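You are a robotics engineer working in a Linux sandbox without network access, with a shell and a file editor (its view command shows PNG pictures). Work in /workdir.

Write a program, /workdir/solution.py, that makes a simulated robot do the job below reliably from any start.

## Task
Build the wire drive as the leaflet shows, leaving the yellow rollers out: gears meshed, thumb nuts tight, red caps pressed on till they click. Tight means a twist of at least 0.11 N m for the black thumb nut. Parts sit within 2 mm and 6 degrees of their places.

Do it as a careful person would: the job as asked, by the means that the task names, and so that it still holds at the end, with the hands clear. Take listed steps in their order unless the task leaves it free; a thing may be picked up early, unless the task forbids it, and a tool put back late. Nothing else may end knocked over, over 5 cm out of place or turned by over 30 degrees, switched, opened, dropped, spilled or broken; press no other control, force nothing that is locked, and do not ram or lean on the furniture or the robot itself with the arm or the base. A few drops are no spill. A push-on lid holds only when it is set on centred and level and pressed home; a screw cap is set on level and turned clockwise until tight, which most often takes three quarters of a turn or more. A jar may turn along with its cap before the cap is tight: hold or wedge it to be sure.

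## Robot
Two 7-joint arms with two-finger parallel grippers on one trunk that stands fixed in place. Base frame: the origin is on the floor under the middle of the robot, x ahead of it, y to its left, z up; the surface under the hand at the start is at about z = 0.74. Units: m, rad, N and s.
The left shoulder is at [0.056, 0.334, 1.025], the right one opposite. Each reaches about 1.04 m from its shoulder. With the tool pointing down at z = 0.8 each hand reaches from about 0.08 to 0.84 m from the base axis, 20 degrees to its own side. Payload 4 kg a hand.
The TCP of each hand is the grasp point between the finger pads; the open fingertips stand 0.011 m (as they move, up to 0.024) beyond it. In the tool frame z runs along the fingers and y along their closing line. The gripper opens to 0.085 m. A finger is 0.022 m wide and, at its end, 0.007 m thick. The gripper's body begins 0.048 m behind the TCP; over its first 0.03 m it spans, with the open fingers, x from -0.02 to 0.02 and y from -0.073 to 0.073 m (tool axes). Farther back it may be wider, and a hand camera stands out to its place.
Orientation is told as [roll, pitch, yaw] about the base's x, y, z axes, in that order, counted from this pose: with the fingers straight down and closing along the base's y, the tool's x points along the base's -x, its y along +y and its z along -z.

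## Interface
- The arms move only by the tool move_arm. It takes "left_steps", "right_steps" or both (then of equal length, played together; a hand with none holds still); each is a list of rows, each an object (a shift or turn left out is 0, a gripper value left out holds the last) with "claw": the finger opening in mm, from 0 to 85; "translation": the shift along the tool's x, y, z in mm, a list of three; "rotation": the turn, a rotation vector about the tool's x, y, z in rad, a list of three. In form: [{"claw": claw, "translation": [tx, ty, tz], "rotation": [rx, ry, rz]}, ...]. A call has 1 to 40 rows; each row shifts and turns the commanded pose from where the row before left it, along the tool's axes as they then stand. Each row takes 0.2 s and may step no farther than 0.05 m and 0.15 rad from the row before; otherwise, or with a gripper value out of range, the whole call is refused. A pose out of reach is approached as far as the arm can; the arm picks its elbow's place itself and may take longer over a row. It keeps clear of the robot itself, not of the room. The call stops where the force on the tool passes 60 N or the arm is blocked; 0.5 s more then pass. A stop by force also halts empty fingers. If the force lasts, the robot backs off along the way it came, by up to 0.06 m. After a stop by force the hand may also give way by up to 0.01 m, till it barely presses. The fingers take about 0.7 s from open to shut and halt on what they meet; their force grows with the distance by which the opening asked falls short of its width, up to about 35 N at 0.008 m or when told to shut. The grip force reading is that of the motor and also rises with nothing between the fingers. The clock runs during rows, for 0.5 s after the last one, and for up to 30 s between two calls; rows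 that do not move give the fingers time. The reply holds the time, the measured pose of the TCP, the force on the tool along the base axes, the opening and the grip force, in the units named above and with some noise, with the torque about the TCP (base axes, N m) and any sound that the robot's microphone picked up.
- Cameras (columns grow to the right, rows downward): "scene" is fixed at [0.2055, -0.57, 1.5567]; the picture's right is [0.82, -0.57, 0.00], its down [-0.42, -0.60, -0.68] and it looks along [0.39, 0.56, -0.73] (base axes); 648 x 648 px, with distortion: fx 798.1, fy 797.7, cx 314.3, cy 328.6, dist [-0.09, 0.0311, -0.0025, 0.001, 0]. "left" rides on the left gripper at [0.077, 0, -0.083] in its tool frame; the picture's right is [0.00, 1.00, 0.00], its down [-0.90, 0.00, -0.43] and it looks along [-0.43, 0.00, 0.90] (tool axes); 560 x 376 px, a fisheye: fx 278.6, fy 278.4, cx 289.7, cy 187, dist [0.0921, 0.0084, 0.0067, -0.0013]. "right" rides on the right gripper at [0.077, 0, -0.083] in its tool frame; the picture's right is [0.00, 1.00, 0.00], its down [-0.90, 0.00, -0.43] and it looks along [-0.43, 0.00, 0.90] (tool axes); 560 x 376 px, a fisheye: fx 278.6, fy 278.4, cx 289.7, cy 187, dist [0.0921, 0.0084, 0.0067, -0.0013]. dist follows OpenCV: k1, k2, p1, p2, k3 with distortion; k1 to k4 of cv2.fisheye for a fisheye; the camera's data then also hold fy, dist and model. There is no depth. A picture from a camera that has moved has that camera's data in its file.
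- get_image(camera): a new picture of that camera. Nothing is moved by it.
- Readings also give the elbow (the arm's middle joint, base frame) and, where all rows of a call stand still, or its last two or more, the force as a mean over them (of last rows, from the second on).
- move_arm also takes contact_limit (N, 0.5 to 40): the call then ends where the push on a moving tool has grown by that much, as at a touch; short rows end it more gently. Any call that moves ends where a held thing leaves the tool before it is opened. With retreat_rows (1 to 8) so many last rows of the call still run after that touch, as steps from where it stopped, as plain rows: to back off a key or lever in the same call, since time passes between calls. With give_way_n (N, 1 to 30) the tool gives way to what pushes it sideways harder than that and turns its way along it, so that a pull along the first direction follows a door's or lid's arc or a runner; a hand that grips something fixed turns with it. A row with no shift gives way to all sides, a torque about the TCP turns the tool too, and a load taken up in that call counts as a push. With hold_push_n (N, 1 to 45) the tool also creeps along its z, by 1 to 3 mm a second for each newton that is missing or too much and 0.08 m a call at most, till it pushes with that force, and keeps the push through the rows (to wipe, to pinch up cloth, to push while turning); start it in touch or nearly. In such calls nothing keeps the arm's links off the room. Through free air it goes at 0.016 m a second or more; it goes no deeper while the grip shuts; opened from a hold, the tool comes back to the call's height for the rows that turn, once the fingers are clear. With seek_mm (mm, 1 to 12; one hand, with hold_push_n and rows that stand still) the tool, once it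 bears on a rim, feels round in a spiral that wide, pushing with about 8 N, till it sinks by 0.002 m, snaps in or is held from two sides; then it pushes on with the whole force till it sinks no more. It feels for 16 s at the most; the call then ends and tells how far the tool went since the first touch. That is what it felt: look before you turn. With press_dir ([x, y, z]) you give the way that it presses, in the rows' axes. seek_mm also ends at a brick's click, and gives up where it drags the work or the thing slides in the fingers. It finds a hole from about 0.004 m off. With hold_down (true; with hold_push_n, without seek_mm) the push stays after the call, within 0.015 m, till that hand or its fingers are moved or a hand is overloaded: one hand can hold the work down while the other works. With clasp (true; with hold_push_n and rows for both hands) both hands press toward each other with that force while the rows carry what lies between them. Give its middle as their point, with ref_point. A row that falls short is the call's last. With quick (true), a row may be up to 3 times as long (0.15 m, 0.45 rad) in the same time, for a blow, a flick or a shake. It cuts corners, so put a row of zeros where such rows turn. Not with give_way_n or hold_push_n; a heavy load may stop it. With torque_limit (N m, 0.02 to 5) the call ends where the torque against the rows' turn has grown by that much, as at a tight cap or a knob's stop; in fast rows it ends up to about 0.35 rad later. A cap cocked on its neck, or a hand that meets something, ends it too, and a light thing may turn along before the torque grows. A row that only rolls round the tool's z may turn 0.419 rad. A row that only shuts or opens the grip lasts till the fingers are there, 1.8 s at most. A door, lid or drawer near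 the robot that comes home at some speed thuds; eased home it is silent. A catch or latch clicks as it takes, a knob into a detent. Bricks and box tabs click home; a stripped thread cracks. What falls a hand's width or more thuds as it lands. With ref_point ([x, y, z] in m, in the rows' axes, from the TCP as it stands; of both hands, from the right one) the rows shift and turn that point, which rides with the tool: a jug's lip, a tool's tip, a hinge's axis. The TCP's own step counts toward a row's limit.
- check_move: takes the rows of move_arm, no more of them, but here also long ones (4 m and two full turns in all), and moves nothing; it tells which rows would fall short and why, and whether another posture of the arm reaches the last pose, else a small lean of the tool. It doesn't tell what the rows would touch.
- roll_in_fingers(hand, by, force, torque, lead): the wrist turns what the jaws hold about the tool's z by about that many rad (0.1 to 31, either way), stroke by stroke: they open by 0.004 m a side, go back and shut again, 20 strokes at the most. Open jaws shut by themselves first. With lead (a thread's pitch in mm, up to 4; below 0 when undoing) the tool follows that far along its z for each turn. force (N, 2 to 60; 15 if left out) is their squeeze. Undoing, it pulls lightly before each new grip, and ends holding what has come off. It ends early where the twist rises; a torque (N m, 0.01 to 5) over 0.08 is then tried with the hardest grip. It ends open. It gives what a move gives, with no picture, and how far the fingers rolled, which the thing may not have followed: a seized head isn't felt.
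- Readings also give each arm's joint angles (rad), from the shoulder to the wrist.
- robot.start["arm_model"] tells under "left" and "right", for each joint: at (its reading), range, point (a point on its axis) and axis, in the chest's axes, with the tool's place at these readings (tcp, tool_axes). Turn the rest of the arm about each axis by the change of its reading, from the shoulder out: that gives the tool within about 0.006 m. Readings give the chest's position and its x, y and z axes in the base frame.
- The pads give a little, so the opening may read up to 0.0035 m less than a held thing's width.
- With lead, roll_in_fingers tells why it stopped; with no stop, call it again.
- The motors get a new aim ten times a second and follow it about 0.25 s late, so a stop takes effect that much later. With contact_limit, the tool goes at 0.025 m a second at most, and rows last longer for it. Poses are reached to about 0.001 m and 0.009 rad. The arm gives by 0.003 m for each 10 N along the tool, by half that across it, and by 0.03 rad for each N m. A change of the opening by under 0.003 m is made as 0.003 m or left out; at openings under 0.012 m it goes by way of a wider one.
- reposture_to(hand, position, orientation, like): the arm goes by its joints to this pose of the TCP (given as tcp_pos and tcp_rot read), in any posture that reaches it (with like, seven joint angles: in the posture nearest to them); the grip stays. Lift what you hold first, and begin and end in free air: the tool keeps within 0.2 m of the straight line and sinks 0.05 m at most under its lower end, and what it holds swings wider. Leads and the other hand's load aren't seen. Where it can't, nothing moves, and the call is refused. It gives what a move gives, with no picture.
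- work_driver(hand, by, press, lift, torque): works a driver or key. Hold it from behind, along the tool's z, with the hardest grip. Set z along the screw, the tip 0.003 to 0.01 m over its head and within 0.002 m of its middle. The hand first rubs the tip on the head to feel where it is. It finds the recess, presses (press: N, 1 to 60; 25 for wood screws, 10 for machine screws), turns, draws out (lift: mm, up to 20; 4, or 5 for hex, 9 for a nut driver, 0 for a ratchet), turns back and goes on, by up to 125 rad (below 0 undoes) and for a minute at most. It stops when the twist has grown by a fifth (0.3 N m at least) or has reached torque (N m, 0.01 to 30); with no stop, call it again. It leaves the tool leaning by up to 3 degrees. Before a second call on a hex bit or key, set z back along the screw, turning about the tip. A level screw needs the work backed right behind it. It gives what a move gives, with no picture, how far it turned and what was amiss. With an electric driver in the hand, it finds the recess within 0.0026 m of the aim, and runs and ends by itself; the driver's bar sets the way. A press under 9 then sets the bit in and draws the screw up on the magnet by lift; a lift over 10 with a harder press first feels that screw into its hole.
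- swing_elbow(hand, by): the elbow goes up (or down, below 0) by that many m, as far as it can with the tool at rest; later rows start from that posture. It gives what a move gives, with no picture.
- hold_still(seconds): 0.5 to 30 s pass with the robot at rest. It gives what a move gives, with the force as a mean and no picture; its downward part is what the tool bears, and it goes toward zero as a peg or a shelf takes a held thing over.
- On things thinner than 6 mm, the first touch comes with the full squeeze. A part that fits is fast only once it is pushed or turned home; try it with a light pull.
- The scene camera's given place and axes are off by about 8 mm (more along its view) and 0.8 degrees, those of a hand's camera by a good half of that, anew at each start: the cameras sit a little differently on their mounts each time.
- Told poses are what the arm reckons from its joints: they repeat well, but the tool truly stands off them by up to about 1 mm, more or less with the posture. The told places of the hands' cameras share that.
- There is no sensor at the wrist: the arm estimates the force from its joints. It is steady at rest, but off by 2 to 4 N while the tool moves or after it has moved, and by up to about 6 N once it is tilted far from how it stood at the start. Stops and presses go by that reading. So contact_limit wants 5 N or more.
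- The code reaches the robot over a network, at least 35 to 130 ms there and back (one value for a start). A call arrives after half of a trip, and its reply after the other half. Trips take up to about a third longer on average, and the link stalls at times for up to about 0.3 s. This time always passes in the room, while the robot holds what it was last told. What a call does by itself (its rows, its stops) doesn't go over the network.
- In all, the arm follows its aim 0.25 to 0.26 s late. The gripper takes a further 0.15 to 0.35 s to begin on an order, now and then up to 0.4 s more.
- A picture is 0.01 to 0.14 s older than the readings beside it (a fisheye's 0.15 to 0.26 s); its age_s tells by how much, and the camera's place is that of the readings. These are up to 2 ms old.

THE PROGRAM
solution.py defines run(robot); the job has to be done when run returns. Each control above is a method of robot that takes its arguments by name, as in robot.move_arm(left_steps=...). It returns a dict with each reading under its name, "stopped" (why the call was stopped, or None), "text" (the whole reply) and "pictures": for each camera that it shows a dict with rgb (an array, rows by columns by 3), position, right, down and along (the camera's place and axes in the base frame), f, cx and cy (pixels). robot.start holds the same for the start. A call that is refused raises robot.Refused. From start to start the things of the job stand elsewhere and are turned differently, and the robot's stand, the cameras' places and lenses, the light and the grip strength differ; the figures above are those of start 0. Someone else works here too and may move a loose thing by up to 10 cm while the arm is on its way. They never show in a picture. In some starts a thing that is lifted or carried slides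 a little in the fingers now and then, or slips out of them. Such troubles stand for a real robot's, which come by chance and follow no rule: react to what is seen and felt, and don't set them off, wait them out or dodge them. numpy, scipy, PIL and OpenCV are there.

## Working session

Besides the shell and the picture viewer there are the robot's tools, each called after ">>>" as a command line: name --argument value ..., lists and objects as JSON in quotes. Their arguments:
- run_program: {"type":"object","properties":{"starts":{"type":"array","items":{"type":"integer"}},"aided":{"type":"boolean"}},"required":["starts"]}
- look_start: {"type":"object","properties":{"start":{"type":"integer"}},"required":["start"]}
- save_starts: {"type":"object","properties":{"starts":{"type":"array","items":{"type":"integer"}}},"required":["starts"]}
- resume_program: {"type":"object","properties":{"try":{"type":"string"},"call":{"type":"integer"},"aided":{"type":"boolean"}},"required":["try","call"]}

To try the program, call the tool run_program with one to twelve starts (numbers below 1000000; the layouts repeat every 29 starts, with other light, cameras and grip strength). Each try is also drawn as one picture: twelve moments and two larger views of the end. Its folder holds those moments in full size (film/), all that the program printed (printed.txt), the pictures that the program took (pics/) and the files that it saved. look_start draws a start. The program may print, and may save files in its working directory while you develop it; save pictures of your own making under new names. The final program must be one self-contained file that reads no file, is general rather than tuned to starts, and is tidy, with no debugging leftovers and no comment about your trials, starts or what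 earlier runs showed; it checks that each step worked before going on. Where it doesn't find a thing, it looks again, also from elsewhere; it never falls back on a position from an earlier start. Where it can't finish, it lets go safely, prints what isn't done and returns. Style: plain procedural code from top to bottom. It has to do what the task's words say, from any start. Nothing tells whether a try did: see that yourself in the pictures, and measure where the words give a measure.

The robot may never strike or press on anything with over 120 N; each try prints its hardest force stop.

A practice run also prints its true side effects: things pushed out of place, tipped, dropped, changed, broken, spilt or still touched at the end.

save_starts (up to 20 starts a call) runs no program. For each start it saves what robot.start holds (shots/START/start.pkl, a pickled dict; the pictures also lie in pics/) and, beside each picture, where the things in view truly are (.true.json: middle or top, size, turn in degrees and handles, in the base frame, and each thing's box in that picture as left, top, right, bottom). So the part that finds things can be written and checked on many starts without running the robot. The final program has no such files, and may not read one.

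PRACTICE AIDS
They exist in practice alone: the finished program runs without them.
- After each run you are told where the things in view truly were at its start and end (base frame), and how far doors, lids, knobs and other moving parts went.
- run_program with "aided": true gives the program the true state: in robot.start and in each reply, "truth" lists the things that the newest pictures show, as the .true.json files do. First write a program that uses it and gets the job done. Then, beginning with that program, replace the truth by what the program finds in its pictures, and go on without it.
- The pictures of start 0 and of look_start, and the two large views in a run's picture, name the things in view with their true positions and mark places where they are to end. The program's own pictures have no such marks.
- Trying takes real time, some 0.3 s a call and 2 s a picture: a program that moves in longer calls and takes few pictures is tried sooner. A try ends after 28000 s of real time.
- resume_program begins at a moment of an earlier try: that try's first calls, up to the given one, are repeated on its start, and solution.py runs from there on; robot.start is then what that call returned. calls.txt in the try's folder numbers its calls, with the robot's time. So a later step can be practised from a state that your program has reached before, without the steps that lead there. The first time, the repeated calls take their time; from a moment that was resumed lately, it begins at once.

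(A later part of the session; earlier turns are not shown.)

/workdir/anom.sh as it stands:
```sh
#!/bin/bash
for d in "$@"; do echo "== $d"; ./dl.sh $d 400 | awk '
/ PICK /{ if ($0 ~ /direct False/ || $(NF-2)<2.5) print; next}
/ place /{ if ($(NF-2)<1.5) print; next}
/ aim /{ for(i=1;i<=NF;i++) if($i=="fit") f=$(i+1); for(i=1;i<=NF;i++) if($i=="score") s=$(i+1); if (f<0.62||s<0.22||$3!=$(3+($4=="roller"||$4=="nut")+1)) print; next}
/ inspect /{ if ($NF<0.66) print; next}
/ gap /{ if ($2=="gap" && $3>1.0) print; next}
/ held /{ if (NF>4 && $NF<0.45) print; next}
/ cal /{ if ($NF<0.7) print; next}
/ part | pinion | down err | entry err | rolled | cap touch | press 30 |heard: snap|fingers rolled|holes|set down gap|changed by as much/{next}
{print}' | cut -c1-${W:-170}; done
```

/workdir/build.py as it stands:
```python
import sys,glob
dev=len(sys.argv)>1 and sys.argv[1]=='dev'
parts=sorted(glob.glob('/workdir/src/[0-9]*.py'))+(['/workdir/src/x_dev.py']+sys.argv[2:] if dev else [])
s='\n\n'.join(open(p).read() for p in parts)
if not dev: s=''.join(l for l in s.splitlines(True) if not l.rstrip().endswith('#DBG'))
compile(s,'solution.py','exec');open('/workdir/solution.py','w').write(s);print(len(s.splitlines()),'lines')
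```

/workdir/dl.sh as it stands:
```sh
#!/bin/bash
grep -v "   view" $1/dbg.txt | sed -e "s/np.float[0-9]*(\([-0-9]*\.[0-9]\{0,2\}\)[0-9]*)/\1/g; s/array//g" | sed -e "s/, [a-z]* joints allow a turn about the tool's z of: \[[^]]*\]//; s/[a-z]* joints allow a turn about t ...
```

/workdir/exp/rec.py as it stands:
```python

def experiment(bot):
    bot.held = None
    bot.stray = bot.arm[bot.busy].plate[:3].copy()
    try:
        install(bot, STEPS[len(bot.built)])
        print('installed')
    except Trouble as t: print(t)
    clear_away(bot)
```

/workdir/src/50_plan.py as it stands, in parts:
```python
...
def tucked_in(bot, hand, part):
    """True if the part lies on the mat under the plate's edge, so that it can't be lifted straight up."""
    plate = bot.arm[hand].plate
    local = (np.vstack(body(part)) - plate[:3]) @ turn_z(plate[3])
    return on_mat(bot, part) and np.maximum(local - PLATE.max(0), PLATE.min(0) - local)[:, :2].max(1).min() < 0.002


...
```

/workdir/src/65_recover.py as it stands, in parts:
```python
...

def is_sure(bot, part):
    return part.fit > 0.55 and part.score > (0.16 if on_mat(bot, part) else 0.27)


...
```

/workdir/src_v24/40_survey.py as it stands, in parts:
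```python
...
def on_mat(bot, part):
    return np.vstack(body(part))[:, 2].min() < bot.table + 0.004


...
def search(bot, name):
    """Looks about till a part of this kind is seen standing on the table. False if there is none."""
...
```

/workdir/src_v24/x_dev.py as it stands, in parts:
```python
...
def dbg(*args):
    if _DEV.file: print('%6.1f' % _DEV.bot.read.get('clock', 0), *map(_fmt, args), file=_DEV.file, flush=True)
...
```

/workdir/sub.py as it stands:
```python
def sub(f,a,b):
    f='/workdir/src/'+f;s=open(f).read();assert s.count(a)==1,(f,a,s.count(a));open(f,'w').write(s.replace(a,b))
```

```bash
cd /workdir && ./dl.sh runs/029_start19 170 | head -70
```

```text
1588.2  pinion -0.152
1607.4 holes -0.024 0.079
1607.4 examine plate cap 5 (([26.458, -4.083, 11.626]), 91.04, 0.69, 0.31)
1607.4 DRAG right [ 0.552 -0.064  0.833 -2.881  0.   ] entry -0.020 free 5.900 cost -24.155
1629.6    call 17 move_arm {stopped: stopped in row 8 (right hand): the force on the tool changed by as much as was asked; the commanded pose now lies on the row's line, 
1632.3 drag touch -0.583 [-0.4, -0.8, 1.3]
1635.0 dragged [19.837  4.411  0.717] [-2.8, -1.5, 4.8]
1656.2 holes -0.131 0.825
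1656.2 examine plate cap 5 (([41.126, -3.473, 11.716]), 89.75, 0.84, 0.43)
1656.2 RESCUE right [ 0.575 -0.064  0.814 -0.034  0.   ] entry 0.000 end 0.000 width 0.012 free 3.441 cost 9.615
1675.8 hover [ 0.186 -0.007  0.068] 0.961
1680.0 down err [-0.248 -0.095  0.71 ]
1681.2 held 0.012
1684.6 set down [ 0.392 -0.059  0.768 -0.4    0.   ]
1691.9 set down gap 11.852
1693.9 set down gap 0.052
1698.5 new thing [381.3   -55.278 749.507] 1.000
1713.5 holes -0.055 None
1713.5 examine cap [381.3   -55.278 739.507] 5 (([384.389, -55.484, 751.298]), 90.12, 0.87, 0.47)
1713.5 RESCUE right [ 0.386 -0.052  0.767 -1.93  -0.2  ] entry -0.000 end 1.000 width 0.023 free 6.000 cost 0.860
1725.0 hover [-0.336 -0.136  0.016] 1.000
1729.3 down err [ 0.115  0.008 -0.488]
1730.7 held 0.023
1732.7 set down [ 0.389 -0.116  0.763 -1.2    1.   ]
1742.3 set down gap 11.064
1744.3 set down gap -1.336
1750.2 new thing [ 386.536 -105.451  749.507] 1.000
1766.0 holes 0.002 None
1766.0 examine cap [ 386.536 -105.451  739.507] 5 (([ 387.796, -105.802,  746.019]), 1.05, 0.94, 0.51)
1766.0 PICK cap right [ 0.388 -0.106  0.768 -0.363  0.   ] direct True free 6.000 cost 0.281
1779.8 aim cap cap [ 387.792 -106.136  745.507] [-0.004 -0.334 -0.512] yaw -0.000 fit 0.911 score 0.532 {cap: 8.323}
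1784.1 down err [0.008 0.436 0.397]
1785.3 held 0.022 shift [0.232 0.025 0.   ] twist -0.001 fit 0.722
1787.3 place ('cap', 18, 30, 20.8, 21.8) [ 0.543 -0.03   0.835 -2.517  0.   ] free 6.000 cost 0.551
1792.8 entry err [-0.266  0.297 34.999] [0.0, 0.0, -2.515]
1792.8    call 91 move_arm {stopped: stopped in row 19 (right hand): the force on the tool changed by as much as was asked; the commanded pose now lies on the row's line,
1797.4 gap 4.799 [0.034 0.097] [-3.7, -1.2, 0.3]
1797.4 in fingers [0.06  0.144 7.675] tilt 30.374 0.671 0.406
1797.4 set down [ 0.384 -0.056  0.768 -0.4    0.   ]
1808.0 set down gap 11.867
1808.0    call 96 move_arm {stopped: stopped in row 7 (right hand): the force on the tool changed by as much as was asked; the commanded pose now lies on the row's line, 
1810.4 set down gap -0.333
1815.0 new thing [388.478 -57.64  749.507] 1.000
1829.2 holes 0.002 None
1829.2 examine cap [388.478 -57.64  739.507] 5 (([389.209, -57.248, 746.095]), 4.79, 0.90, 0.51)
1829.2 PICK cap right [ 0.389 -0.057  0.768 -0.253  0.   ] direct True free 6.000 cost 0.284
1843.1 aim cap cap [389.559 -57.612 745.507] [ 0.349 -0.365 -0.589] yaw -0.006 fit 0.987 score 0.546 {cap: 8.341}
1847.3 down err [-0.659  0.012 -0.003]
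1848.5 held 0.023 shift [-0.317  0.044  0.   ] twist 0.000 fit 0.785
1850.6 place ('cap', 18, 30, 20.8, 21.8) [ 0.543 -0.03   0.835 -2.517  0.   ] free 6.000 cost 0.551
1856.0 entry err [ 0.146  0.204 35.   ] [-0.002, -0.001, -2.522]
1860.3 gap 0.200 [0.246 0.304] [-2.8, -1.1, 1.8]
1864.4    call 125 move_arm {stopped: stopped in row 8 (right hand): the force on the tool changed by as much as was asked; the commanded pose now lies on the row's line,
1866.6 cap touch -0.033
1866.6    call 126 move_arm {heard: snap}
1869.2 press 30 [-0.182  0.019 -1.533] [-10.4, -6.2, 30.3]
1873.1 inspect ('cap', 18, 30, 20.8, 21.8) [0.064 0.242 0.534] -0.001 0.987
```

```bash
cd /workdir && python3 mkexp.py 028_start11 102 exp/rec.py
```

```text
1790 lines
```

>>> resume_program --try "028_start11" --call 365

```text
start 11: the program ran to its end; ended at 1277 s after 269 calls; force stops 0; side effects: none; picture: runs/030_start11/film.png
truly, at the start (base frame, m): drive gear middle [0.299, 0.134, 0.75], turned 38.0 degrees; grooved blue roller middle [0.631, 0.035, 0.746], turned -105.0 degrees; drive gear middle [0.616, 0.146, 0.75], turned 18.0 degrees; grooved blue roller middle [0.64, -0.157, 0.746], turned 158.0 degrees; drive gear middle [0.425, -0.138, 0.75], turned -23.0 degrees; plain black roller middle [0.635, -0.341, 0.746], turned -37.0 degrees; drive gear middle [0.416, 0.238, 0.75], turned 112.0 degrees; plain black roller middle [0.42, 0.103, 0.746], turned 40.0 degrees; brass wire guide middle [0.516, 0.065, 0.754], turned -116.0 degrees; black thumb nut middle [0.577, 0.237, 0.753], turned -178.0 degrees; red axle cap middle [0.561, -0.198, 0.746], turned -112.0 degrees; black thumb nut middle [0.379, -0.025, 0.753], turned 115.0 degrees;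 red axle cap middle [0.711, -0.207, 0.746], turned -126.0 degrees; grooved yellow roller middle [0.475, -0.32, 0.746], turned -90.0 degrees; grooved yellow roller middle [0.543, -0.32, 0.746], turned -90.0 degrees; wire drive leaflet middle [0.845, -0.056, 0.873], turned -89.0 degrees
truly, at the end (base frame, m): drive gear middle [0.507, -0.09, 0.796], turned -27.0 degrees; grooved blue roller middle [0.506, -0.09, 0.8], turned -48.0 degrees; drive gear middle [0.543, -0.09, 0.796], turned 54.0 degrees; grooved blue roller middle [0.507, -0.029, 0.8], turned -161.0 degrees; drive gear middle [0.507, -0.03, 0.796], turned -173.0 degrees; plain black roller middle [0.543, -0.09, 0.8], turned -116.0 degrees; drive gear middle [0.543, -0.03, 0.796], turned 45.0 degrees; plain black roller middle [0.543, -0.029, 0.8], turned 43.0 degrees; brass wire guide middle [0.516, 0.065, 0.754], turned -116.0 degrees; black thumb nut middle [0.577, 0.237, 0.753], turned -178.0 degrees; red axle cap middle [0.561, -0.198, 0.746], turned -112.0 degrees; black thumb nut middle [0.379, -0.025, 0.753], turned 115.0 degrees; red axle cap middle [0.711, -0.207, 0.746], turned -126.0 degrees; grooved yellow roller middle [0.475, -0.32, 0.746], turned -90.0 degrees; silver nozzle middle [0.5, -0.63, 0.897], turned -90.0 degrees; burnt insulator middle [0.48, -0.52, 0.746], turned -90.0 degrees
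installed
real 1220 s, clock 1277, pictures 113
```

```bash
cd /workdir && ./dl.sh runs/030_start11 150 | head -90
```

```text
 694.3  pinion -0.167
 709.4 examine plate black roller 5 (([ -9.092, -31.815,   4.367]), 42.85, 0.40, 0.17)
 709.4 new thing [ 589.208 -100.43   749.771] 0.724
 741.4 examine black roller [ 589.208 -100.43   739.771] 5 (([ 579.479, -107.803,  746.004]), 2.21, 0.53, 0.17)
 753.7 new thing [ 561.04  -128.054  749.771] 0.741
 767.3 examine black roller [ 561.04  -128.054  739.771] 5 (([ 576.882, -112.973,  746.955]), 28.02, 0.32, 0.10)
 846.5 new thing [589.146 -19.718 749.771] 0.714
 865.6 examine black roller [589.146 -19.718 739.771] 5 (([587.648, -32.617, 760.322]), 63.68, 0.16, 0.09)
 865.6 new thing [ 201.863 -172.516  749.694] 0.679
 889.3 examine black roller [ 201.863 -172.516  739.771] 5 (([ 194.481, -161.244,  755.666]), 88.98, 0.28, 0.16)
 889.3 new thing [748.732  -5.154 749.771] 0.552
 912.8 examine black roller [748.732  -5.154 739.771] 5 (([756.283,   3.912, 748.826]), 71.24, 0.29, 0.11)
 912.8 new thing [ 480.952 -515.515  749.771] 0.621
 934.2 examine black roller [ 480.952 -515.515  739.771] 5 None
 934.2 new thing [ 754.482 -171.424  749.771] 0.286
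 956.9 examine black roller [ 754.482 -171.424  739.771] 5 (([ 765.105, -157.371,  743.365]), 75.14, 0.38, 0.09)
 956.9 new thing [195.713  89.338 749.694] 0.370
 986.6 examine black roller [195.713  89.338 739.694] 5 (([189.862,  93.2  , 754.263]), 75.45, 0.23, 0.14)
 986.6 new thing [568.193 -20.705 749.771] 0.036
1008.3 examine black roller [568.193 -20.705 739.694] 5 (([581.116, -35.431, 761.998]), 67.90, 0.22, 0.03)
1008.3 new thing [ 539.804 -124.123  749.771] 0.000
1036.8 examine black roller [ 539.804 -124.123  739.771] 5 (([ 553.496, -123.742,  761.903]), 56.05, 0.27, 0.03)
1036.8 new thing [ 756.669 -247.379  749.771] 0.143
1060.0 examine black roller [ 756.669 -247.379  739.771] 5 (([ 756.272, -240.059,  760.602]), 89.17, 0.30, 0.11)
1060.0 new thing [ 535.258 -464.225  749.771] 0.000
1083.0 examine black roller [ 535.258 -464.225  739.771] 5 None
1083.0 new thing [879.666 146.527 749.694] 0.000
1111.5 examine black roller [879.666 146.527 739.694] 5 (([882.083, 148.234, 760.656]), 86.30, 0.32, 0.07)
1111.5 new thing [903.076 146.958 749.694] 0.000
1134.0 examine black roller [903.076 146.958 739.694] 5 (([913.96 , 141.876, 749.067]), 77.47, 0.30, 0.07)
1134.0 new thing [ 810.358 -426.897  749.771] 0.000
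1163.0 examine black roller [ 810.358 -426.897  739.771] 5 (([ 804.954, -427.247,  746.141]), 64.96, 0.20, 0.07)
1163.0 RESCUE right [ 0.585 -0.117  0.763 -1.041  1.   ] entry 0.050 end 0.985 width 0.036 free 0.246 cost 20.363
1198.2 down err [ 0.3   -0.425  0.394]
1204.1 held 0.035
1209.8 set down [ 0.387 -0.116  0.763 -1.2    0.985]
1216.9 set down gap 11.862
1218.9 set down gap -0.638
1224.8 new thing [ 381.975 -105.104  749.771] 1.000
1239.8 examine black roller [ 381.975 -105.104  739.771] 5 (([ 382.452, -105.588,  745.665]), 5.89, 0.61, 0.35)
1239.8 PICK black roller right [ 0.382 -0.106  0.766 -0.407  0.   ] direct True free 6.000 cost 2.937
1253.6 aim black roller black roller [ 382.709 -105.811  745.771] [ 0.256 -0.223  0.105] yaw 0.013 fit 0.612 score 0.326 {black roller: 8.215}
1258.1 down err [-0.109 -0.189 -0.162]
1259.2 held 0.036 shift [-0.137 -0.544  0.   ] twist -0.004 fit 0.533
1260.9 place ('black roller', 18, -30, 8, 8) [ 0.543 -0.089  0.82   0.065  0.   ] free 2.701 cost 5.870
1263.8 entry err [-0.435 -0.525 30.4  ] [-0.004, 0.0, 0.063]
1267.8 gap -0.100 [ 0.465 -0.225] [-3.6, 0.8, 1.1]
1272.2 inspect ('black roller', 18, -30, 8, 8) [ 0.67  -0.036 -0.254] -0.001 0.663
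```

```bash
cd /workdir && python3 - <<'EOF'
from sub import sub
sub('65_recover.py','''def is_sure(bot, part):
    return part.fit > 0.55 and part.score > (0.16 if on_mat(bot, part) else 0.27)''','''def is_sure(bot, part):
    """Edges show less well in the plate's shade, and agree by chance more often among the parts on it."""
    return part.fit > (0.45 if tucked_in(bot, part.seen_by, part) else 0.55) and part.score > (0.16 if on_mat(bot, part) else 0.27)''')
EOF
python3 build.py dev; cp -r src src_v25
```

```text
1766 lines
```

>>> run_program --starts '[87,88,89,90,92,93]'

```text
start 87: the program ran to its end; ended at 952 s after 319 calls; force stops 0; side effects: none; picture: runs/031_start87/film.png
truly, at the start (base frame, m): drive gear middle [0.686, 0.061, 0.75], turned -128.0 degrees; grooved blue roller middle [0.556, -0.17, 0.746], turned -15.0 degrees; drive gear middle [0.593, -0.091, 0.75], turned -74.0 degrees; grooved blue roller middle [0.622, -0.179, 0.746], turned 104.0 degrees; drive gear middle [0.578, 0.137, 0.75], turned 112.0 degrees; plain black roller middle [0.714, -0.274, 0.746], turned 148.0 degrees; drive gear middle [0.431, 0.276, 0.75], turned -129.0 degrees; plain black roller middle [0.368, -0.141, 0.746], turned 18.0 degrees; brass wire guide middle [0.648, 0.157, 0.754], turned -2.0 degrees; black thumb nut middle [0.643, 0.252, 0.753], turned 20.0 degrees; red axle cap middle [0.459, -0.132, 0.746], turned 65.0 degrees; black thumb nut middle [0.704, -0.02, 0.753], turned -7.0 degrees; red axle cap middle [0.422, -0.08, 0.746], turned -156.0 degrees; grooved yellow roller middle [0.543, -0.27, 0.746], turned -90.0 degrees; grooved yellow roller middle [0.475, -0.27, 0.746], turned -90.0 degrees; wire drive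 leaflet middle [0.856, -0.034, 0.873], turned -90.0 degrees
truly, at the end (base frame, m): drive gear middle [0.543, -0.04, 0.796], turned -143.0 degrees; grooved blue roller middle [0.507, 0.02, 0.8], turned 26.0 degrees; drive gear middle [0.543, 0.02, 0.796], turned 82.0 degrees; grooved blue roller middle [0.507, -0.04, 0.8], turned 145.0 degrees; drive gear middle [0.507, 0.02, 0.796], turned 127.0 degrees; plain black roller middle [0.544, -0.04, 0.8], turned -156.0 degrees; drive gear middle [0.507, -0.04, 0.796], turned -47.0 degrees; plain black roller middle [0.544, 0.021, 0.8], turned 37.0 degrees; brass wire guide middle [0.525, -0.01, 0.808], turned 90.0 degrees; black thumb nut middle [0.507, 0.02, 0.82], turned -10.0 degrees; red axle cap middle [0.543, -0.04, 0.813], turned 69.0 degrees; black thumb nut middle [0.507, -0.04, 0.82], turned -15.0 degrees; red axle cap middle [0.543, 0.02, 0.813], turned 82.0 degrees; copper contact tip middle [0.5, -0.58, 0.927], turned -90.0 degrees; silver nozzle middle [0.5, -0.58, 0.897], turned -90.0 degrees; burnt insulator middle [0.48, -0.47, 0.746], turned -90.0 degrees
The wire drive is built.
real 1087 s, clock 952, pictures 70

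start 88: the program ran to its end; ended at 1259 s after 478 calls; force stops 0; side effects: none; picture: runs/031_start88/film.png
truly, at the start (base frame, m): drive gear middle [0.651, 0.209, 0.75], turned 5.0 degrees; grooved blue roller middle [0.436, 0.282, 0.746], turned -138.0 degrees; drive gear middle [0.465, 0.077, 0.75], turned -44.0 degrees; grooved blue roller middle [0.741, 0.082, 0.746], turned -160.0 degrees; drive gear middle [0.56, 0.241, 0.75], turned -110.0 degrees; plain black roller middle [0.418, -0.086, 0.746], turned -77.0 degrees; drive gear middle [0.637, 0.302, 0.75], turned -97.0 degrees; plain black roller middle [0.73, 0.233, 0.746], turned -6.0 degrees; brass wire guide middle [0.322, 0.222, 0.754], turned -117.0 degrees; black thumb nut middle [0.573, 0.33, 0.753], turned 176.0 degrees; red axle cap middle [0.515, 0.182, 0.746], turned -109.0 degrees; black thumb nut middle [0.49, 0.413, 0.753], turned 41.0 degrees; red axle cap middle [0.732, -0.098, 0.746], turned 48.0 degrees; grooved yellow roller middle [0.525, -0.17, 0.746], turned -90.0 degrees; grooved yellow roller middle [0.593, -0.17, 0.746], turned -90.0 degrees; burnt insulator middle [0.53, -0.37, 0.746], turned -90.0 degrees
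truly, at the end (base frame, m): drive gear middle [0.593, 0.06, 0.796], turned 77.0 degrees; grooved blue roller middle [0.557, 0.121, 0.8], turned 170.0 degrees; drive gear middle [0.557, 0.06, 0.796], turned 52.0 degrees; grooved blue roller middle [0.557, 0.061, 0.8], turned -171.0 degrees; drive gear middle [0.557, 0.12, 0.796], turned -94.0 degrees; plain black roller middle [0.594, 0.12, 0.8], turned -80.0 degrees; drive gear middle [0.593, 0.12, 0.796], turned -14.0 degrees; plain black roller middle [0.592, 0.06, 0.8], turned -55.0 degrees; brass wire guide middle [0.575, 0.09, 0.808], turned 92.0 degrees; black thumb nut middle [0.557, 0.06, 0.82], turned 147.0 degrees; red axle cap middle [0.593, 0.12, 0.813], turned 175.0 degrees; black thumb nut middle [0.557, 0.12, 0.82], turned 10.0 degrees; red axle cap middle [0.593, 0.06, 0.813], turned 168.0 degrees; silver nozzle middle [0.55, -0.48, 0.897], turned -90.0 degrees; burnt insulator middle [0.53, -0.37, 0.746], turned -90.0 degrees; grooved yellow roller middle [0.525, -0.17, 0.746], turned -90.0 degrees
The gear slipped out of the fingers.
The blue roller slipped out of the fingers.
The guide slipped out of the fingers.
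The wire drive is built.
real 1342 s, clock 1258, pictures 125

start 89: the program ran to its end; ended at 1081 s after 384 calls; force stops 0; side effects: none; picture: runs/031_start89/film.png
truly, at the start (base frame, m): drive gear middle [0.61, -0.193, 0.75], turned 107.0 degrees; grooved blue roller middle [0.754, -0.234, 0.746], turned 30.0 degrees; drive gear middle [0.367, 0.022, 0.75], turned -14.0 degrees; grooved blue roller middle [0.65, -0.112, 0.746], turned 105.0 degrees; drive gear middle [0.453, 0.308, 0.75], turned -1.0 degrees; plain black roller middle [0.44, -0.241, 0.746], turned 83.0 degrees; drive gear middle [0.724, 0.168, 0.75], turned 166.0 degrees; plain black roller middle [0.442, -0.156, 0.746], turned 142.0 degrees; brass wire guide middle [0.738, 0.113, 0.754], turned 79.0 degrees; black thumb nut middle [0.555, -0.182, 0.753], turned -156.0 degrees; red axle cap middle [0.477, -0.063, 0.746], turned 58.0 degrees; black thumb nut middle [0.636, 0.32, 0.753], turned -127.0 degrees; red axle cap middle [0.703, -0.003, 0.746], turned 163.0 degrees; grooved yellow roller middle [0.525, -0.27, 0.746], turned -90.0 degrees; grooved yellow roller middle [0.593, -0.27, 0.746], turned -90.0 degrees; burnt insulator middle [0.53, -0.47, 0.746], turned -90.0 degrees
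truly, at the end (base frame, m): drive gear middle [0.557, 0.02, 0.796], turned 26.0 degrees; grooved blue roller middle [0.557, -0.039, 0.8], turned 24.0 degrees; drive gear middle [0.557, -0.04, 0.796], turned -66.0 degrees; grooved blue roller middle [0.557, 0.021, 0.8], turned 131.0 degrees; drive gear middle [0.593, 0.02, 0.796], turned 144.0 degrees; plain black roller middle [0.594, 0.021, 0.8], turned 124.0 degrees; drive gear middle [0.593, -0.04, 0.796], turned 136.0 degrees; plain black roller middle [0.594, -0.04, 0.8], turned 170.0 degrees; brass wire guide middle [0.575, -0.01, 0.808], turned -91.0 degrees; black thumb nut middle [0.557, -0.04, 0.82], turned -144.0 degrees; red axle cap middle [0.593, 0.02, 0.813], turned -65.0 degrees; black thumb nut middle [0.557, 0.02, 0.82], turned -160.0 degrees; red axle cap middle [0.593, -0.04, 0.813], turned -77.0 degrees; silver nozzle middle [0.55, -0.58, 0.897], turned -90.0 degrees; burnt insulator middle [0.53, -0.47, 0.746], turned -90.0 degrees; grooved yellow roller middle [0.525, -0.27, 0.746], turned -90.0 degrees
The gear slipped out of the fingers.
The wire drive is built.
real 1156 s, clock 1081, pictures 94

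start 90: the program ran to its end; ended at 930 s after 319 calls; force stops 0; side effects: none; picture: runs/031_start90/film.png
truly, at the start (base frame, m): drive gear middle [0.328, 0.043, 0.75], turned 149.0 degrees; grooved blue roller middle [0.677, -0.208, 0.746], turned -86.0 degrees; drive gear middle [0.528, 0.204, 0.75], turned -144.0 degrees; grooved blue roller middle [0.582, -0.078, 0.746], turned 15.0 degrees; drive gear middle [0.682, 0.105, 0.75], turned 95.0 degrees; plain black roller middle [0.426, -0.057, 0.746], turned 105.0 degrees; drive gear middle [0.614, 0.018, 0.75], turned -151.0 degrees; plain black roller middle [0.397, 0.023, 0.746], turned -37.0 degrees; brass wire guide middle [0.358, 0.387, 0.754], turned 151.0 degrees; black thumb nut middle [0.674, 0.002, 0.753], turned -9.0 degrees; red axle cap middle [0.598, 0.171, 0.746], turned -50.0 degrees; black thumb nut middle [0.648, 0.242, 0.753], turned -99.0 degrees; red axle cap middle [0.646, -0.147, 0.746], turned 161.0 degrees; copper contact tip middle [0.5, -0.48, 0.927], turned -90.0 degrees; silver nozzle middle [0.5, -0.48, 0.897], turned -90.0 degrees; grooved yellow roller middle [0.475, -0.17, 0.746], turned -90.0 degrees
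truly, at the end (base frame, m): drive gear middle [0.507, 0.12, 0.796], turned -173.0 degrees; grooved blue roller middle [0.506, 0.06, 0.8], turned -47.0 degrees; drive gear middle [0.507, 0.06, 0.796], turned -67.0 degrees; grooved blue roller middle [0.506, 0.12, 0.8], turned 48.0 degrees; drive gear middle [0.543, 0.06, 0.796], turned 77.0 degrees; plain black roller middle [0.543, 0.06, 0.8], turned 101.0 degrees; drive gear middle [0.543, 0.12, 0.796], turned -37.0 degrees; plain black roller middle [0.543, 0.12, 0.8], turned -56.0 degrees; brass wire guide middle [0.525, 0.09, 0.808], turned 89.0 degrees; black thumb nut middle [0.507, 0.06, 0.82], turned 24.0 degrees; red axle cap middle [0.543, 0.12, 0.813], turned 150.0 degrees; black thumb nut middle [0.507, 0.12, 0.82], turned -117.0 degrees; red axle cap middle [0.543, 0.06, 0.813], turned 174.0 degrees; silver nozzle middle [0.5, -0.48, 0.897], turned -90.0 degrees; burnt insulator middle [0.48, -0.37, 0.746], turned -90.0 degrees; grooved yellow roller middle [0.475, -0.17, 0.746], turned -90.0 degrees
The wire drive is built.
real 1053 s, clock 930, pictures 74

start 92: the program ran to its end; ended at 988 s after 340 calls; force stops 0; side effects: none; picture: runs/031_start92/film.png
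truly, at the start (base frame, m): drive gear middle [0.425, 0.091, 0.75], turned 178.0 degrees; grooved blue roller middle [0.634, -0.145, 0.746], turned -135.0 degrees; drive gear middle [0.647, 0.212, 0.75], turned 170.0 degrees; grooved blue roller middle [0.392, -0.119, 0.746], turned -23.0 degrees; drive gear middle [0.517, 0.341, 0.75], turned 178.0 degrees; plain black roller middle [0.387, -0.212, 0.746], turned -129.0 degrees; drive gear middle [0.428, 0.022, 0.75], turned -166.0 degrees; plain black roller middle [0.514, 0.201, 0.746], turned 105.0 degrees; brass wire guide middle [0.713, 0.343, 0.754], turned -149.0 degrees; black thumb nut middle [0.726, 0.109, 0.753], turned 107.0 degrees; red axle cap middle [0.755, 0.25, 0.746], turned 37.0 degrees; black thumb nut middle [0.634, 0.131, 0.753], turned -8.0 degrees; red axle cap middle [0.556, -0.088, 0.746], turned -126.0 degrees; grooved yellow roller middle [0.525, -0.22, 0.746], turned -90.0 degrees; grooved yellow roller middle [0.593, -0.22, 0.746], turned -90.0 degrees; copper contact tip middle [0.55, -0.53, 0.927], turned -90.0 degrees
truly, at the end (base frame, m): drive gear middle [0.557, 0.01, 0.796], turned -87.0 degrees; grooved blue roller middle [0.557, 0.01, 0.8], turned -102.0 degrees; drive gear middle [0.593, 0.01, 0.796], turned 157.0 degrees; grooved blue roller middle [0.557, 0.07, 0.8], turned -28.0 degrees; drive gear middle [0.557, 0.07, 0.796], turned 166.0 degrees; plain black roller middle [0.593, 0.01, 0.8], turned -88.0 degrees; drive gear middle [0.593, 0.07, 0.796], turned -37.0 degrees; plain black roller middle [0.594, 0.07, 0.8], turned 55.0 degrees; brass wire guide middle [0.575, 0.04, 0.808], turned -90.0 degrees; black thumb nut middle [0.557, 0.01, 0.82], turned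 136.0 degrees; red axle cap middle [0.593, 0.01, 0.813], turned 166.0 degrees; black thumb nut middle [0.557, 0.07, 0.82], turned -178.0 degrees; red axle cap middle [0.593, 0.07, 0.813], turned 134.0 degrees; silver nozzle middle [0.55, -0.53, 0.897], turned -90.0 degrees; burnt insulator middle [0.53, -0.42, 0.746], turned -90.0 degrees; grooved yellow roller middle [0.525, -0.22, 0.746], turned -90.0 degrees
The wire drive is built.
real 1080 s, clock 988, pictures 76

start 93: the program ran to its end; ended at 1109 s after 397 calls; force stops 0; side effects: none; picture: runs/031_start93/film.png
truly, at the start (base frame, m): drive gear middle [0.456, 0.143, 0.75], turned -34.0 degrees; grooved blue roller middle [0.483, -0.104, 0.746], turned 29.0 degrees; drive gear middle [0.754, 0.221, 0.75], turned 96.0 degrees; grooved blue roller middle [0.473, -0.186, 0.746], turned -80.0 degrees; drive gear middle [0.422, 0.028, 0.75], turned 140.0 degrees; plain black roller middle [0.691, -0.094, 0.746], turned 134.0 degrees; drive gear middle [0.582, 0.159, 0.75], turned 55.0 degrees; plain black roller middle [0.731, 0.058, 0.746], turned 124.0 degrees; brass wire guide middle [0.714, -0.004, 0.754], turned -60.0 degrees; black thumb nut middle [0.666, 0.175, 0.753], turned -9.0 degrees; red axle cap middle [0.641, 0.05, 0.746], turned -127.0 degrees; black thumb nut middle [0.635, -0.102, 0.753], turned 167.0 degrees; red axle cap middle [0.663, -0.218, 0.746], turned -162.0 degrees; grooved yellow roller middle [0.525, -0.27, 0.746], turned -90.0 degrees; grooved yellow roller middle [0.593, -0.27, 0.746], turned -90.0 degrees; burnt insulator middle [0.53, -0.47, 0.746], turned -90.0 degrees
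truly, at the end (base frame, m): drive gear middle [0.557, -0.04, 0.796], turned 52.0 degrees; grooved blue roller middle [0.557, -0.04, 0.8], turned 32.0 degrees; drive gear middle [0.593, -0.04, 0.796], turned 118.0 degrees; grooved blue roller middle [0.557, 0.02, 0.8], turned -41.0 degrees; drive gear middle [0.593, 0.02, 0.796], turned -97.0 degrees; plain black roller middle [0.594, 0.021, 0.8], turned 166.0 degrees; drive gear middle [0.557, 0.02, 0.796], turned 67.0 degrees; plain black roller middle [0.593, -0.04, 0.8], turned 146.0 degrees; brass wire guide middle [0.575, -0.01, 0.808], turned 91.0 degrees; black thumb nut middle [0.557, 0.02, 0.82], turned -28.0 degrees; red axle cap middle [0.593, -0.04, 0.813], turned 17.0 degrees; black thumb nut middle [0.557, -0.04, 0.82], turned 159.0 degrees; red axle cap middle [0.593, 0.02, 0.813], turned 98.0 degrees; copper contact tip middle [0.55, -0.58, 0.927], turned -90.0 degrees; silver nozzle middle [0.55, -0.58, 0.897], turned -90.0 degrees; burnt insulator middle [0.53, -0.47, 0.746], turned -90.0 degrees
The wire drive is built.
real 1186 s, clock 1109, pictures 96
```

```bash
cd /workdir && W=150 ./anom.sh runs/031_* | head -120
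```

```text
== runs/031_start87
 332.3 inspect ('black roller', 18, -30, 8, 8) [ 0.341 -0.137  1.143] -0.001 0.639
 587.0 PICK thumb nut right [ 0.701 -0.02   0.781  0.13  -0.15 ] direct False free 6.000 cost 9.585
 596.8 aim thumb nut thumb nut [704.64  -20.262 752.65 ] [ 0.469 -1.048 -0.277] yaw 0.022 fit 0.486 score 0.312 {thumb nut: 6.701}
 600.3 PICK thumb nut right [ 0.701 -0.019  0.781 -0.39  -0.15 ] direct False free 6.000 cost 9.646
 606.8 aim thumb nut thumb nut [703.83  -19.949 752.65 ] [-0.225  0.036  0.   ] yaw 0.004 fit 0.581 score 0.333 {thumb nut: 8.529}
 613.5 set down [ 0.38  -0.006  0.781 -0.4   -0.15 ]
 627.8 new thing [385.51   -9.263 749.65 ] 1.000
 643.0 examine thumb nut [385.51   -9.263 739.65 ] 5 (([384.473,  -8.496, 752.822]), 0.48, 0.84, 0.48)
== runs/031_start88
 129.2 gap 5.201 [ 0.647 -0.276] [-0.2, 0.0, 2.0]
 129.2 in fingers [ 0.495 -0.173  4.885] tilt 0.548 0.742 0.242
 184.4 gap 27.101 [-0.204 -0.568] [-0.9, 1.1, 0.7]
 189.6 new thing [797.451  70.38  749.842] 1.000
 203.6 examine gear [797.451  70.38  739.842] 5 (([812.665,  72.207, 760.394]), 50.55, 0.30, 0.07)
 203.6 new thing [343.549 212.665 749.842] 1.000
 226.8 examine gear [343.549 212.665 739.842] 5 None
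 248.9 examine plate gear 5 (([ 19.315, -33.364,  26.82 ]), 20.50, 0.79, 0.38)
 248.9 RESCUE right [ 0.596  0.051  0.838 -1.2    0.2  ] entry 0.000 end -0.158 width 0.019 free 6.000 cost 3.509
 281.1 hover [ 0.409  0.435 -0.133] 0.855
 290.0 set down [ 0.452  0.088  0.776  0.    -0.158]
 304.0 new thing [454.372  86.707 749.96 ] 1.000
 324.8 examine gear [454.372  86.707 739.842] 5 (([456.549,  86.92 , 750.004]), 0.05, 0.89, 0.46)
 385.8 PICK blue roller left [ 0.737  0.08   0.767  0.    -0.15 ] direct False free 6.000 cost 9.685
 405.3 new thing [736.301  66.448 749.842] 1.000
 418.7 examine blue roller [736.301  66.448 739.842] 5 (([737.39 ,  65.819, 746.756]), 0.53, 0.79, 0.32)
 418.7 PICK blue roller left [ 0.734  0.066  0.768 -0.011 -0.15 ] direct False free 6.000 cost 9.703
 440.1 set down [ 0.453  0.087  0.767  0.4   -0.15 ]
 454.9 new thing [456.771  87.024 749.842] 1.000
 469.0 examine blue roller [456.771  87.024 739.842] 5 (([456.627,  87.579, 746.368]), 1.55, 0.72, 0.52)
 572.0 new thing [353.675 294.916 749.842] 1.000
 586.5 examine guide [353.675 294.916 739.842] 5 (([351.103, 299.7  , 745.959]), 90.68, 0.80, 0.46)
 586.5 RESCUE left [ 0.352  0.308  0.767  4.616 -0.6  ] entry -0.000 end 0.983 width 0.020 free 6.000 cost 8.264
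 594.2 hover [ 0.013 -0.258 -0.087] 0.875
 601.5 set down [0.455 0.109 0.764 1.6   0.983]
 622.0 new thing [458.388  89.549 749.842] 1.000
 638.5 examine guide [458.388  89.549 739.842] 5 (([456.162,  87.66 , 753.911]), 0.65, 0.91, 0.52)
 681.0 aim thumb nut thumb nut [489.824 413.836 752.842] [-1.806 -1.783  0.   ] yaw 0.009 fit 0.602 score 0.373 {thumb nut: 2.866}
1143.4 PICK cap right [ 0.727 -0.098  0.768  0.    -0.15 ] direct False free 6.000 cost 9.526
1166.3 set down [ 0.453  0.088  0.768  0.    -0.15 ]
1181.0 new thing [454.255  87.333 749.96 ] 1.000
1203.4 examine cap [454.255  87.333 739.842] 5 (([455.268,  87.664, 746.2  ]), 1.32, 0.92, 0.52)
== runs/031_start89
 113.0 aim gear gear [362.275  25.097 749.999] [-4.104  2.076  0.   ] yaw 0.175 fit 0.008 score 0.022 {gear: 1.327, thumb nut: 0.004}
 171.7 new thing [495.133  87.81  750.212] 1.000
 189.2 examine gear [495.133  87.81  740.212] 5 (([493.702,  87.96 , 750.449]), 0.22, 0.83, 0.41)
 289.6 PICK blue roller right [ 0.75  -0.235  0.767 -0.13  -0.15 ] direct False free 6.000 cost 9.435
 307.5 set down [ 0.453  0.017  0.767 -0.4   -0.15 ]
 321.1 new thing [456.026  16.272 749.999] 1.000
 336.6 examine blue roller [456.026  16.272 739.999] 5 (([456.36 ,  16.133, 746.732]), 1.99, 0.72, 0.52)
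 424.7 PICK guide left [0.735 0.114 0.781 2.871 0.15 ] direct False free 6.000 cost 9.756
 445.9 set down [0.459 0.017 0.781 0.4   0.15 ]
 461.8 new thing [458.147  14.281 750.212] 1.000
 476.6 examine guide [458.147  14.281 740.212] 5 (([456.062,  14.932, 754.386]), 0.38, 0.90, 0.46)
 734.8 aim thumb nut thumb nut [ 555.001 -182.593  752.999] [-0.64   0.421  0.   ] yaw -0.015 fit 0.573 score 0.335 {thumb nut: 10.270}
 929.9 inspect ('thumb nut', -18, -30, 20.8, 26.5) [ 0.297 -0.128  0.612] -0.002 0.641
 981.3 PICK cap right [ 0.698 -0.005  0.768 -2.73   0.15 ] direct False free 6.000 cost 9.834
 997.5 set down [ 0.459 -0.01   0.768 -0.4    0.15 ]
1013.8 new thing [454.677  -8.812 749.999] 1.000
1028.7 examine cap [454.677  -8.812 739.999] 5 (([455.342,  -8.667, 747.218]), 2.49, 0.95, 0.51)
== runs/031_start90
 280.8 inspect ('black roller', 18, 30, 8, 8) [ 0.227 -0.394  0.696] -0.003 0.522
 295.9 examine plate black roller 5 (([18.288, 28.942, 14.387]), 2.59, 0.59, 0.36)
 315.7 aim black roller black roller [426.628 -57.462 746.044] [ 1.568 -0.713  0.   ] yaw 0.015 fit 0.608 score 0.337 {black roller: 3.507, thumb nut:
 576.1 PICK thumb nut left [ 0.671  0.001  0.782 -0.13  -0.15 ] direct False free 6.000 cost 9.411
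 591.2 set down [ 0.381  0.087  0.781  0.4   -0.15 ]
 604.6 new thing [387.416  86.826 750.044] 1.000
 618.1 examine thumb nut [387.416  86.826 740.044] 5 (([384.49 ,  87.152, 753.182]), 0.83, 0.77, 0.44)
== runs/031_start92
 575.7 PICK thumb nut left [ 0.722  0.109  0.781  0.    -0.15 ] direct False free 6.000 cost 9.453
 583.9 aim thumb nut thumb nut [726.529 108.173 753.099] [ 0.83  -0.414  0.   ] yaw 0.003 fit 0.529 score 0.287 {thumb nut: 7.623}
 590.5 set down [ 0.453  0.039  0.781  0.4   -0.15 ]
 603.9 new thing [459.159  39.667 750.099] 1.000
 618.1 examine thumb nut [459.159  39.667 740.099] 5 (([456.369,  39.546, 753.548]), 0.89, 0.77, 0.45)
 879.9 PICK cap left [ 0.753  0.249  0.768  0.26  -0.15 ] direct False free 6.000 cost 9.454
 906.6 set down [ 0.453  0.038  0.767  0.4   -0.15 ]
 920.5 new thing [455.652  39.859 750.099] 1.000
 934.6 examine cap [455.652  39.859 740.099] 5 (([456.777,  40.473, 746.788]), 1.55, 0.86, 0.47)
== runs/031_start93
 145.3 aim gear gear [443.545  18.587 749.341] [20.983 -9.582  0.   ] yaw 0.213 fit 0.292 score 0.021 {gear: 3.480}
 178.1 PICK gear left [ 0.752  0.223  0.774  0.13  -0.15 ] direct False free 6.000 cost 9.470
 194.8 set down [ 0.453 -0.009  0.775  0.4   -0.15 ]
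 208.1 new thing [454.838  -8.685 749.341] 1.000
 222.7 examine gear [454.838  -8.685 739.341] 5 (([456.321,  -7.962, 749.615]), 0.26, 0.83, 0.39)
 285.6 gap 4.300 [0.209 0.428] [-1.6, 1.2, 1.7]
 285.6 in fingers [0.016 0.457 0.045] tilt 0.446 0.847 0.520
 344.4 PICK black roller left [ 0.728  0.059  0.767 -0.13  -0.15 ] direct False free 6.000 cost 9.676
 368.4 set down [ 0.453 -0.009  0.767  0.4   -0.15 ]
 381.4 new thing [455.511  -8.307 749.341] 1.000
 396.0 examine black roller [455.511  -8.307 739.341] 5 (([456.569,  -7.957, 745.26 ]), 2.70, 0.67, 0.32)
 428.1 PICK guide right [ 0.71  -0.005  0.78  -2.632  0.15 ] direct False free 6.000 cost 9.920
 448.8 set down [ 0.459 -0.009  0.78  -0.4    0.15 ]
 464.0 new thing [458.213  -7.943 749.677] 1.000
 478.4 examine guide [458.213  -7.943 739.677] 5 (([456.605,  -7.242, 753.854]), 0.51, 0.90, 0.48)
 984.6 PICK cap left [0.641 0.049 0.767 3.38  0.   ] direct True free 0.949 cost 11.701
1004.4 replan -0.000 0.001 0.000
1004.4 PICK cap left [0.644 0.05  0.767 0.121 0.15 ] direct False free 3.561 cost 14.272
1026.6 set down [ 0.459 -0.007  0.767  0.4    0.15 ]
1039.6 new thing [455.132  -8.74  749.341] 1.000
1054.1 examine cap [455.132  -8.74  739.341] 5 (([455.59 ,  -8.034, 746.33 ]), 2.81, 0.92, 0.49)
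```

```bash
cd /workdir && python3 - <<'EOF'
import glob,re,collections
rows=[];ins=collections.defaultdict(list)
for f in sorted(glob.glob('runs/0[23]*/dbg.txt')):
    L=[l for l in open(f) if '   view' not in l]
    for i,l in enumerate(L):
        m=re.search(r' aim (gear|blue roller|black roller|guide|thumb nut|cap) (.*?) \[.*?\] \[(.*?)\] yaw \S+ fit (\S+) score (\S+)',l)
        if m: rows.append((m[1],m[2],float(m[4]),float(m[5]),m[3],f.split('/')[1]))
        m=re.search(r" inspect \('(.*?)'.*\] \S+ (\S+)$",l)
        if m: ins[m[1]].append(float(m[2]))
import numpy as np
for n in ['gear','blue roller','black roller','guide','thumb nut','cap']:
    r=sorted([x for x in rows if x[0]==n],key=lambda x:x[2])
    print(n,len(r),' '.join('%.2f/%.2f%s'%(x[2],x[3],'' if x[1]==n else '*') for x in r[:14]))
    r=sorted([x for x in rows if x[0]==n and x[2]>.5],key=lambda x:x[3])
    print('   low score',' '.join('%.2f/%.2f'%(x[2],x[3]) for x in r[:6]))
    print('   inspect',len(ins[n]),np.sort(ins[n])[:10])
EOF
```

```text
gear 182 0.00/0.02 0.00/0.02 0.01/0.02 0.04/0.02 0.04/0.02 0.07/0.02 0.08/0.03 0.13/0.02 0.16/0.03 0.23/0.02 0.24/0.03 0.29/0.02 0.79/0.35 0.79/0.37
   low score 0.86/0.21 0.86/0.29 0.89/0.30 0.86/0.31 0.90/0.32 0.84/0.32
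   inspect 127 [0.613 0.643 0.655 0.658 0.658 0.665 0.669 0.692 0.697 0.711]
blue roller 77 0.00/0.03 0.62/0.48 0.64/0.35 0.72/0.55 0.72/0.51 0.72/0.57 0.75/0.52 0.76/0.55 0.76/0.54 0.77/0.53 0.77/0.39 0.77/0.55 0.77/0.52 0.77/0.58
   low score 0.64/0.35 0.77/0.39 0.82/0.40 0.62/0.48 0.72/0.51 0.82/0.52
   inspect 60 [0.808 0.82  0.82  0.824 0.827 0.831 0.839 0.839 0.843 0.843]
black roller 74 0.55/0.35 0.57/0.28 0.61/0.32 0.61/0.35 0.61/0.34 0.61/0.38 0.61/0.41 0.61/0.33 0.62/0.40 0.62/0.37 0.63/0.34 0.63/0.36 0.63/0.39 0.64/0.38
   low score 0.57/0.28 0.68/0.32 0.68/0.32 0.61/0.32 0.61/0.33 0.63/0.34
   inspect 59 [0.522 0.565 0.569 0.604 0.627 0.631 0.639 0.647 0.659 0.663]
guide 60 0.42/0.18 0.55/0.31 0.56/0.34 0.56/0.18 0.60/0.20 0.65/0.49 0.66/0.49 0.69/0.50 0.70/0.45 0.73/0.49 0.74/0.40 0.75/0.49 0.78/0.46 0.78/0.47
   low score 0.56/0.18 0.60/0.20 1.00/0.30 0.55/0.31 0.98/0.34 0.56/0.34
   inspect 26 [0.724 0.796 0.796 0.809 0.822 0.822 0.829 0.829 0.842 0.842]
thumb nut 91 0.27/0.09 0.27/0.08 0.31/0.10 0.32/0.08 0.35/0.09 0.37/0.11 0.45/0.18 0.46/0.21 0.47/0.20 0.47/0.22 0.49/0.31 0.49/0.20 0.51/0.19 0.52/0.23
   low score 0.55/0.12 0.54/0.15 0.60/0.18 0.51/0.19 0.52/0.23 0.52/0.23
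   inspect 49 [0.641 0.667 0.67  0.676 0.68  0.686 0.689 0.689 0.695 0.699]
cap 71 0.00/0.06 0.71/0.51 0.81/0.51 0.82/0.56 0.82/0.51 0.83/0.49 0.83/0.53 0.85/0.50 0.85/0.52 0.86/0.53 0.86/0.54 0.86/0.49 0.86/0.50 0.86/0.52
   low score 1.00/0.24 0.97/0.28 0.96/0.33 0.89/0.46 0.94/0.48 0.86/0.49
   inspect 45 [0.823 0.835 0.835 0.848 0.861 0.873 0.886 0.886 0.899 0.899]
```

```bash
cd /workdir && grep -E " aim (thumb nut|guide)" runs/0[23]*/dbg.txt | sed -e "s/np.float[0-9]*(\([-0-9]*\.[0-9]\{0,2\}\)[0-9]*)/\1/g" | awk '{for(i=1;i<=NF;i++) if($i=="fit") f=$(i+1); if (f<0.6) print}' | sed -e 's/dbg.txt//; s/runs\///; s/thumb nut thumb nut/nut/; s/{.*//' | cut -c1-150
```

```text
020_start5/: 449.7 aim nut [633.644 132.995 753.259] [-0.5  -2.14  0.  ] yaw 0.014 fit 0.592 score 0.276 
020_start5/: 493.1 aim nut [ 565.767 -349.115  752.701] [16.801  8.121  0.   ] yaw -0.002 fit 0.313 score 0.103 
020_start5/: 503.8 aim nut [ 561.144 -348.025  752.701] [12.178  9.21   0.   ] yaw 0.002 fit 0.272 score 0.092 
020_start5/: 513.7 aim nut [ 563.62  -352.206  752.701] [14.655  5.029  0.   ] yaw 0.002 fit 0.320 score 0.081 
020_start5/: 524.8 aim nut [ 559.04  -353.569  752.701] [10.075  3.667  0.   ] yaw -0.001 fit 0.367 score 0.113 
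020_start5/: 640.9 aim nut [ 563.441 -352.379  752.701] [14.475  4.856  0.   ] yaw 0.004 fit 0.272 score 0.080 
020_start5/: 651.9 aim nut [ 565.571 -348.84   752.701] [16.606  8.395  0.   ] yaw -0.008 fit 0.347 score 0.092 
020_start7/: 634.8 aim guide guide [406.199  25.112 753.675] [ 7.344 -4.257  0.   ] yaw 0.416 fit 0.423 score 0.184 
020_start7/: 654.7 aim guide guide [399.234  36.673 754.239] [0.38  7.305 0.564] yaw 0.442 fit 0.562 score 0.185 
020_start7/: 665.2 aim guide guide [403.199  31.125 754.239] [ 3.965 -5.548  0.   ] yaw 2.022 fit 0.556 score 0.345 
020_start7/: 690.2 aim guide guide [402.098  30.324 753.675] [ 2.028 -7.049 -0.564] yaw 2.012 fit 0.548 score 0.311 
020_start9/: 580.8 aim nut [647.997 305.086 752.152] [ 0.96   2.026 -1.771] yaw -0.001 fit 0.519 score 0.299 
020_start9/: 595.5 aim nut [648.453 304.939 752.152] [ 0.456 -0.147  0.   ] yaw 0.009 fit 0.466 score 0.204 
020_start9/: 606.6 aim nut [643.445 308.817 752.152] [-3.747  2.122  0.   ] yaw 0.005 fit 0.495 score 0.204 
020_start9/: 618.7 aim nut [651.675 302.075 752.152] [ 6.152 -5.449  0.   ] yaw 0.003 fit 0.515 score 0.227 
020_start9/: 633.0 aim nut [659.986 296.15  752.152] [ 8.31  -5.925  0.   ] yaw 0.012 fit 0.466 score 0.221 
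020_start9/: 658.2 aim nut [871.378 274.32  752.152] [8.362 1.356 0.   ] yaw 0.006 fit 0.553 score 0.120 
020_start9/: 668.9 aim nut [650.801 299.404 752.152] [ 1.122 -0.924  0.   ] yaw -0.006 fit 0.544 score 0.153 
020_start9/: 696.4 aim nut [652.387 294.317 752.152] [-11.081  -7.979   0.   ] yaw 0.004 fit 0.515 score 0.229 
020_start9/: 706.5 aim nut [649.092 294.733 752.152] [ 7.226 -7.521  0.   ] yaw -0.005 fit 0.447 score 0.181 
020_start9/: 717.5 aim nut [643.293 300.545 752.152] [ 2.039 -2.687  0.   ] yaw 0.002 fit 0.456 score 0.215 
023_start37/: 615.1 aim nut [648.186 100.044 752.262] [-1.775 -0.754  0.   ] yaw 0.010 fit 0.573 score 0.298 
023_start39/: 764.2 aim nut [383.371 189.964 752.505] [ 0.135 -0.426  0.   ] yaw -0.007 fit 0.594 score 0.291 
023_start40/: 585.1 aim nut [378.641 -25.007 752.699] [0.434 1.542 0.   ] yaw 0.022 fit 0.573 score 0.360 
028_start19/:1263.9 aim nut [635.324 -66.324 752.507] [10.702 -4.36  -0.092] yaw -0.001 fit 0.508 score 0.188 
028_start19/:1359.4 aim nut [385.985 -66.044 752.507] [-0.323 -0.183 -0.3  ] yaw -0.010 fit 0.592 score 0.396 
031_start87/: 596.8 aim nut [704.64  -20.262 752.65 ] [ 0.469 -1.048 -0.277] yaw 0.022 fit 0.486 score 0.312 
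031_start87/: 606.8 aim nut [703.83  -19.949 752.65 ] [-0.225  0.036  0.   ] yaw 0.004 fit 0.581 score 0.333 
031_start89/: 734.8 aim nut [ 555.001 -182.593  752.999] [-0.64   0.421  0.   ] yaw -0.015 fit 0.573 score 0.335 
031_start92/: 583.9 aim nut [726.529 108.173 753.099] [ 0.83  -0.414  0.   ] yaw 0.003 fit 0.529 score 0.287 
```

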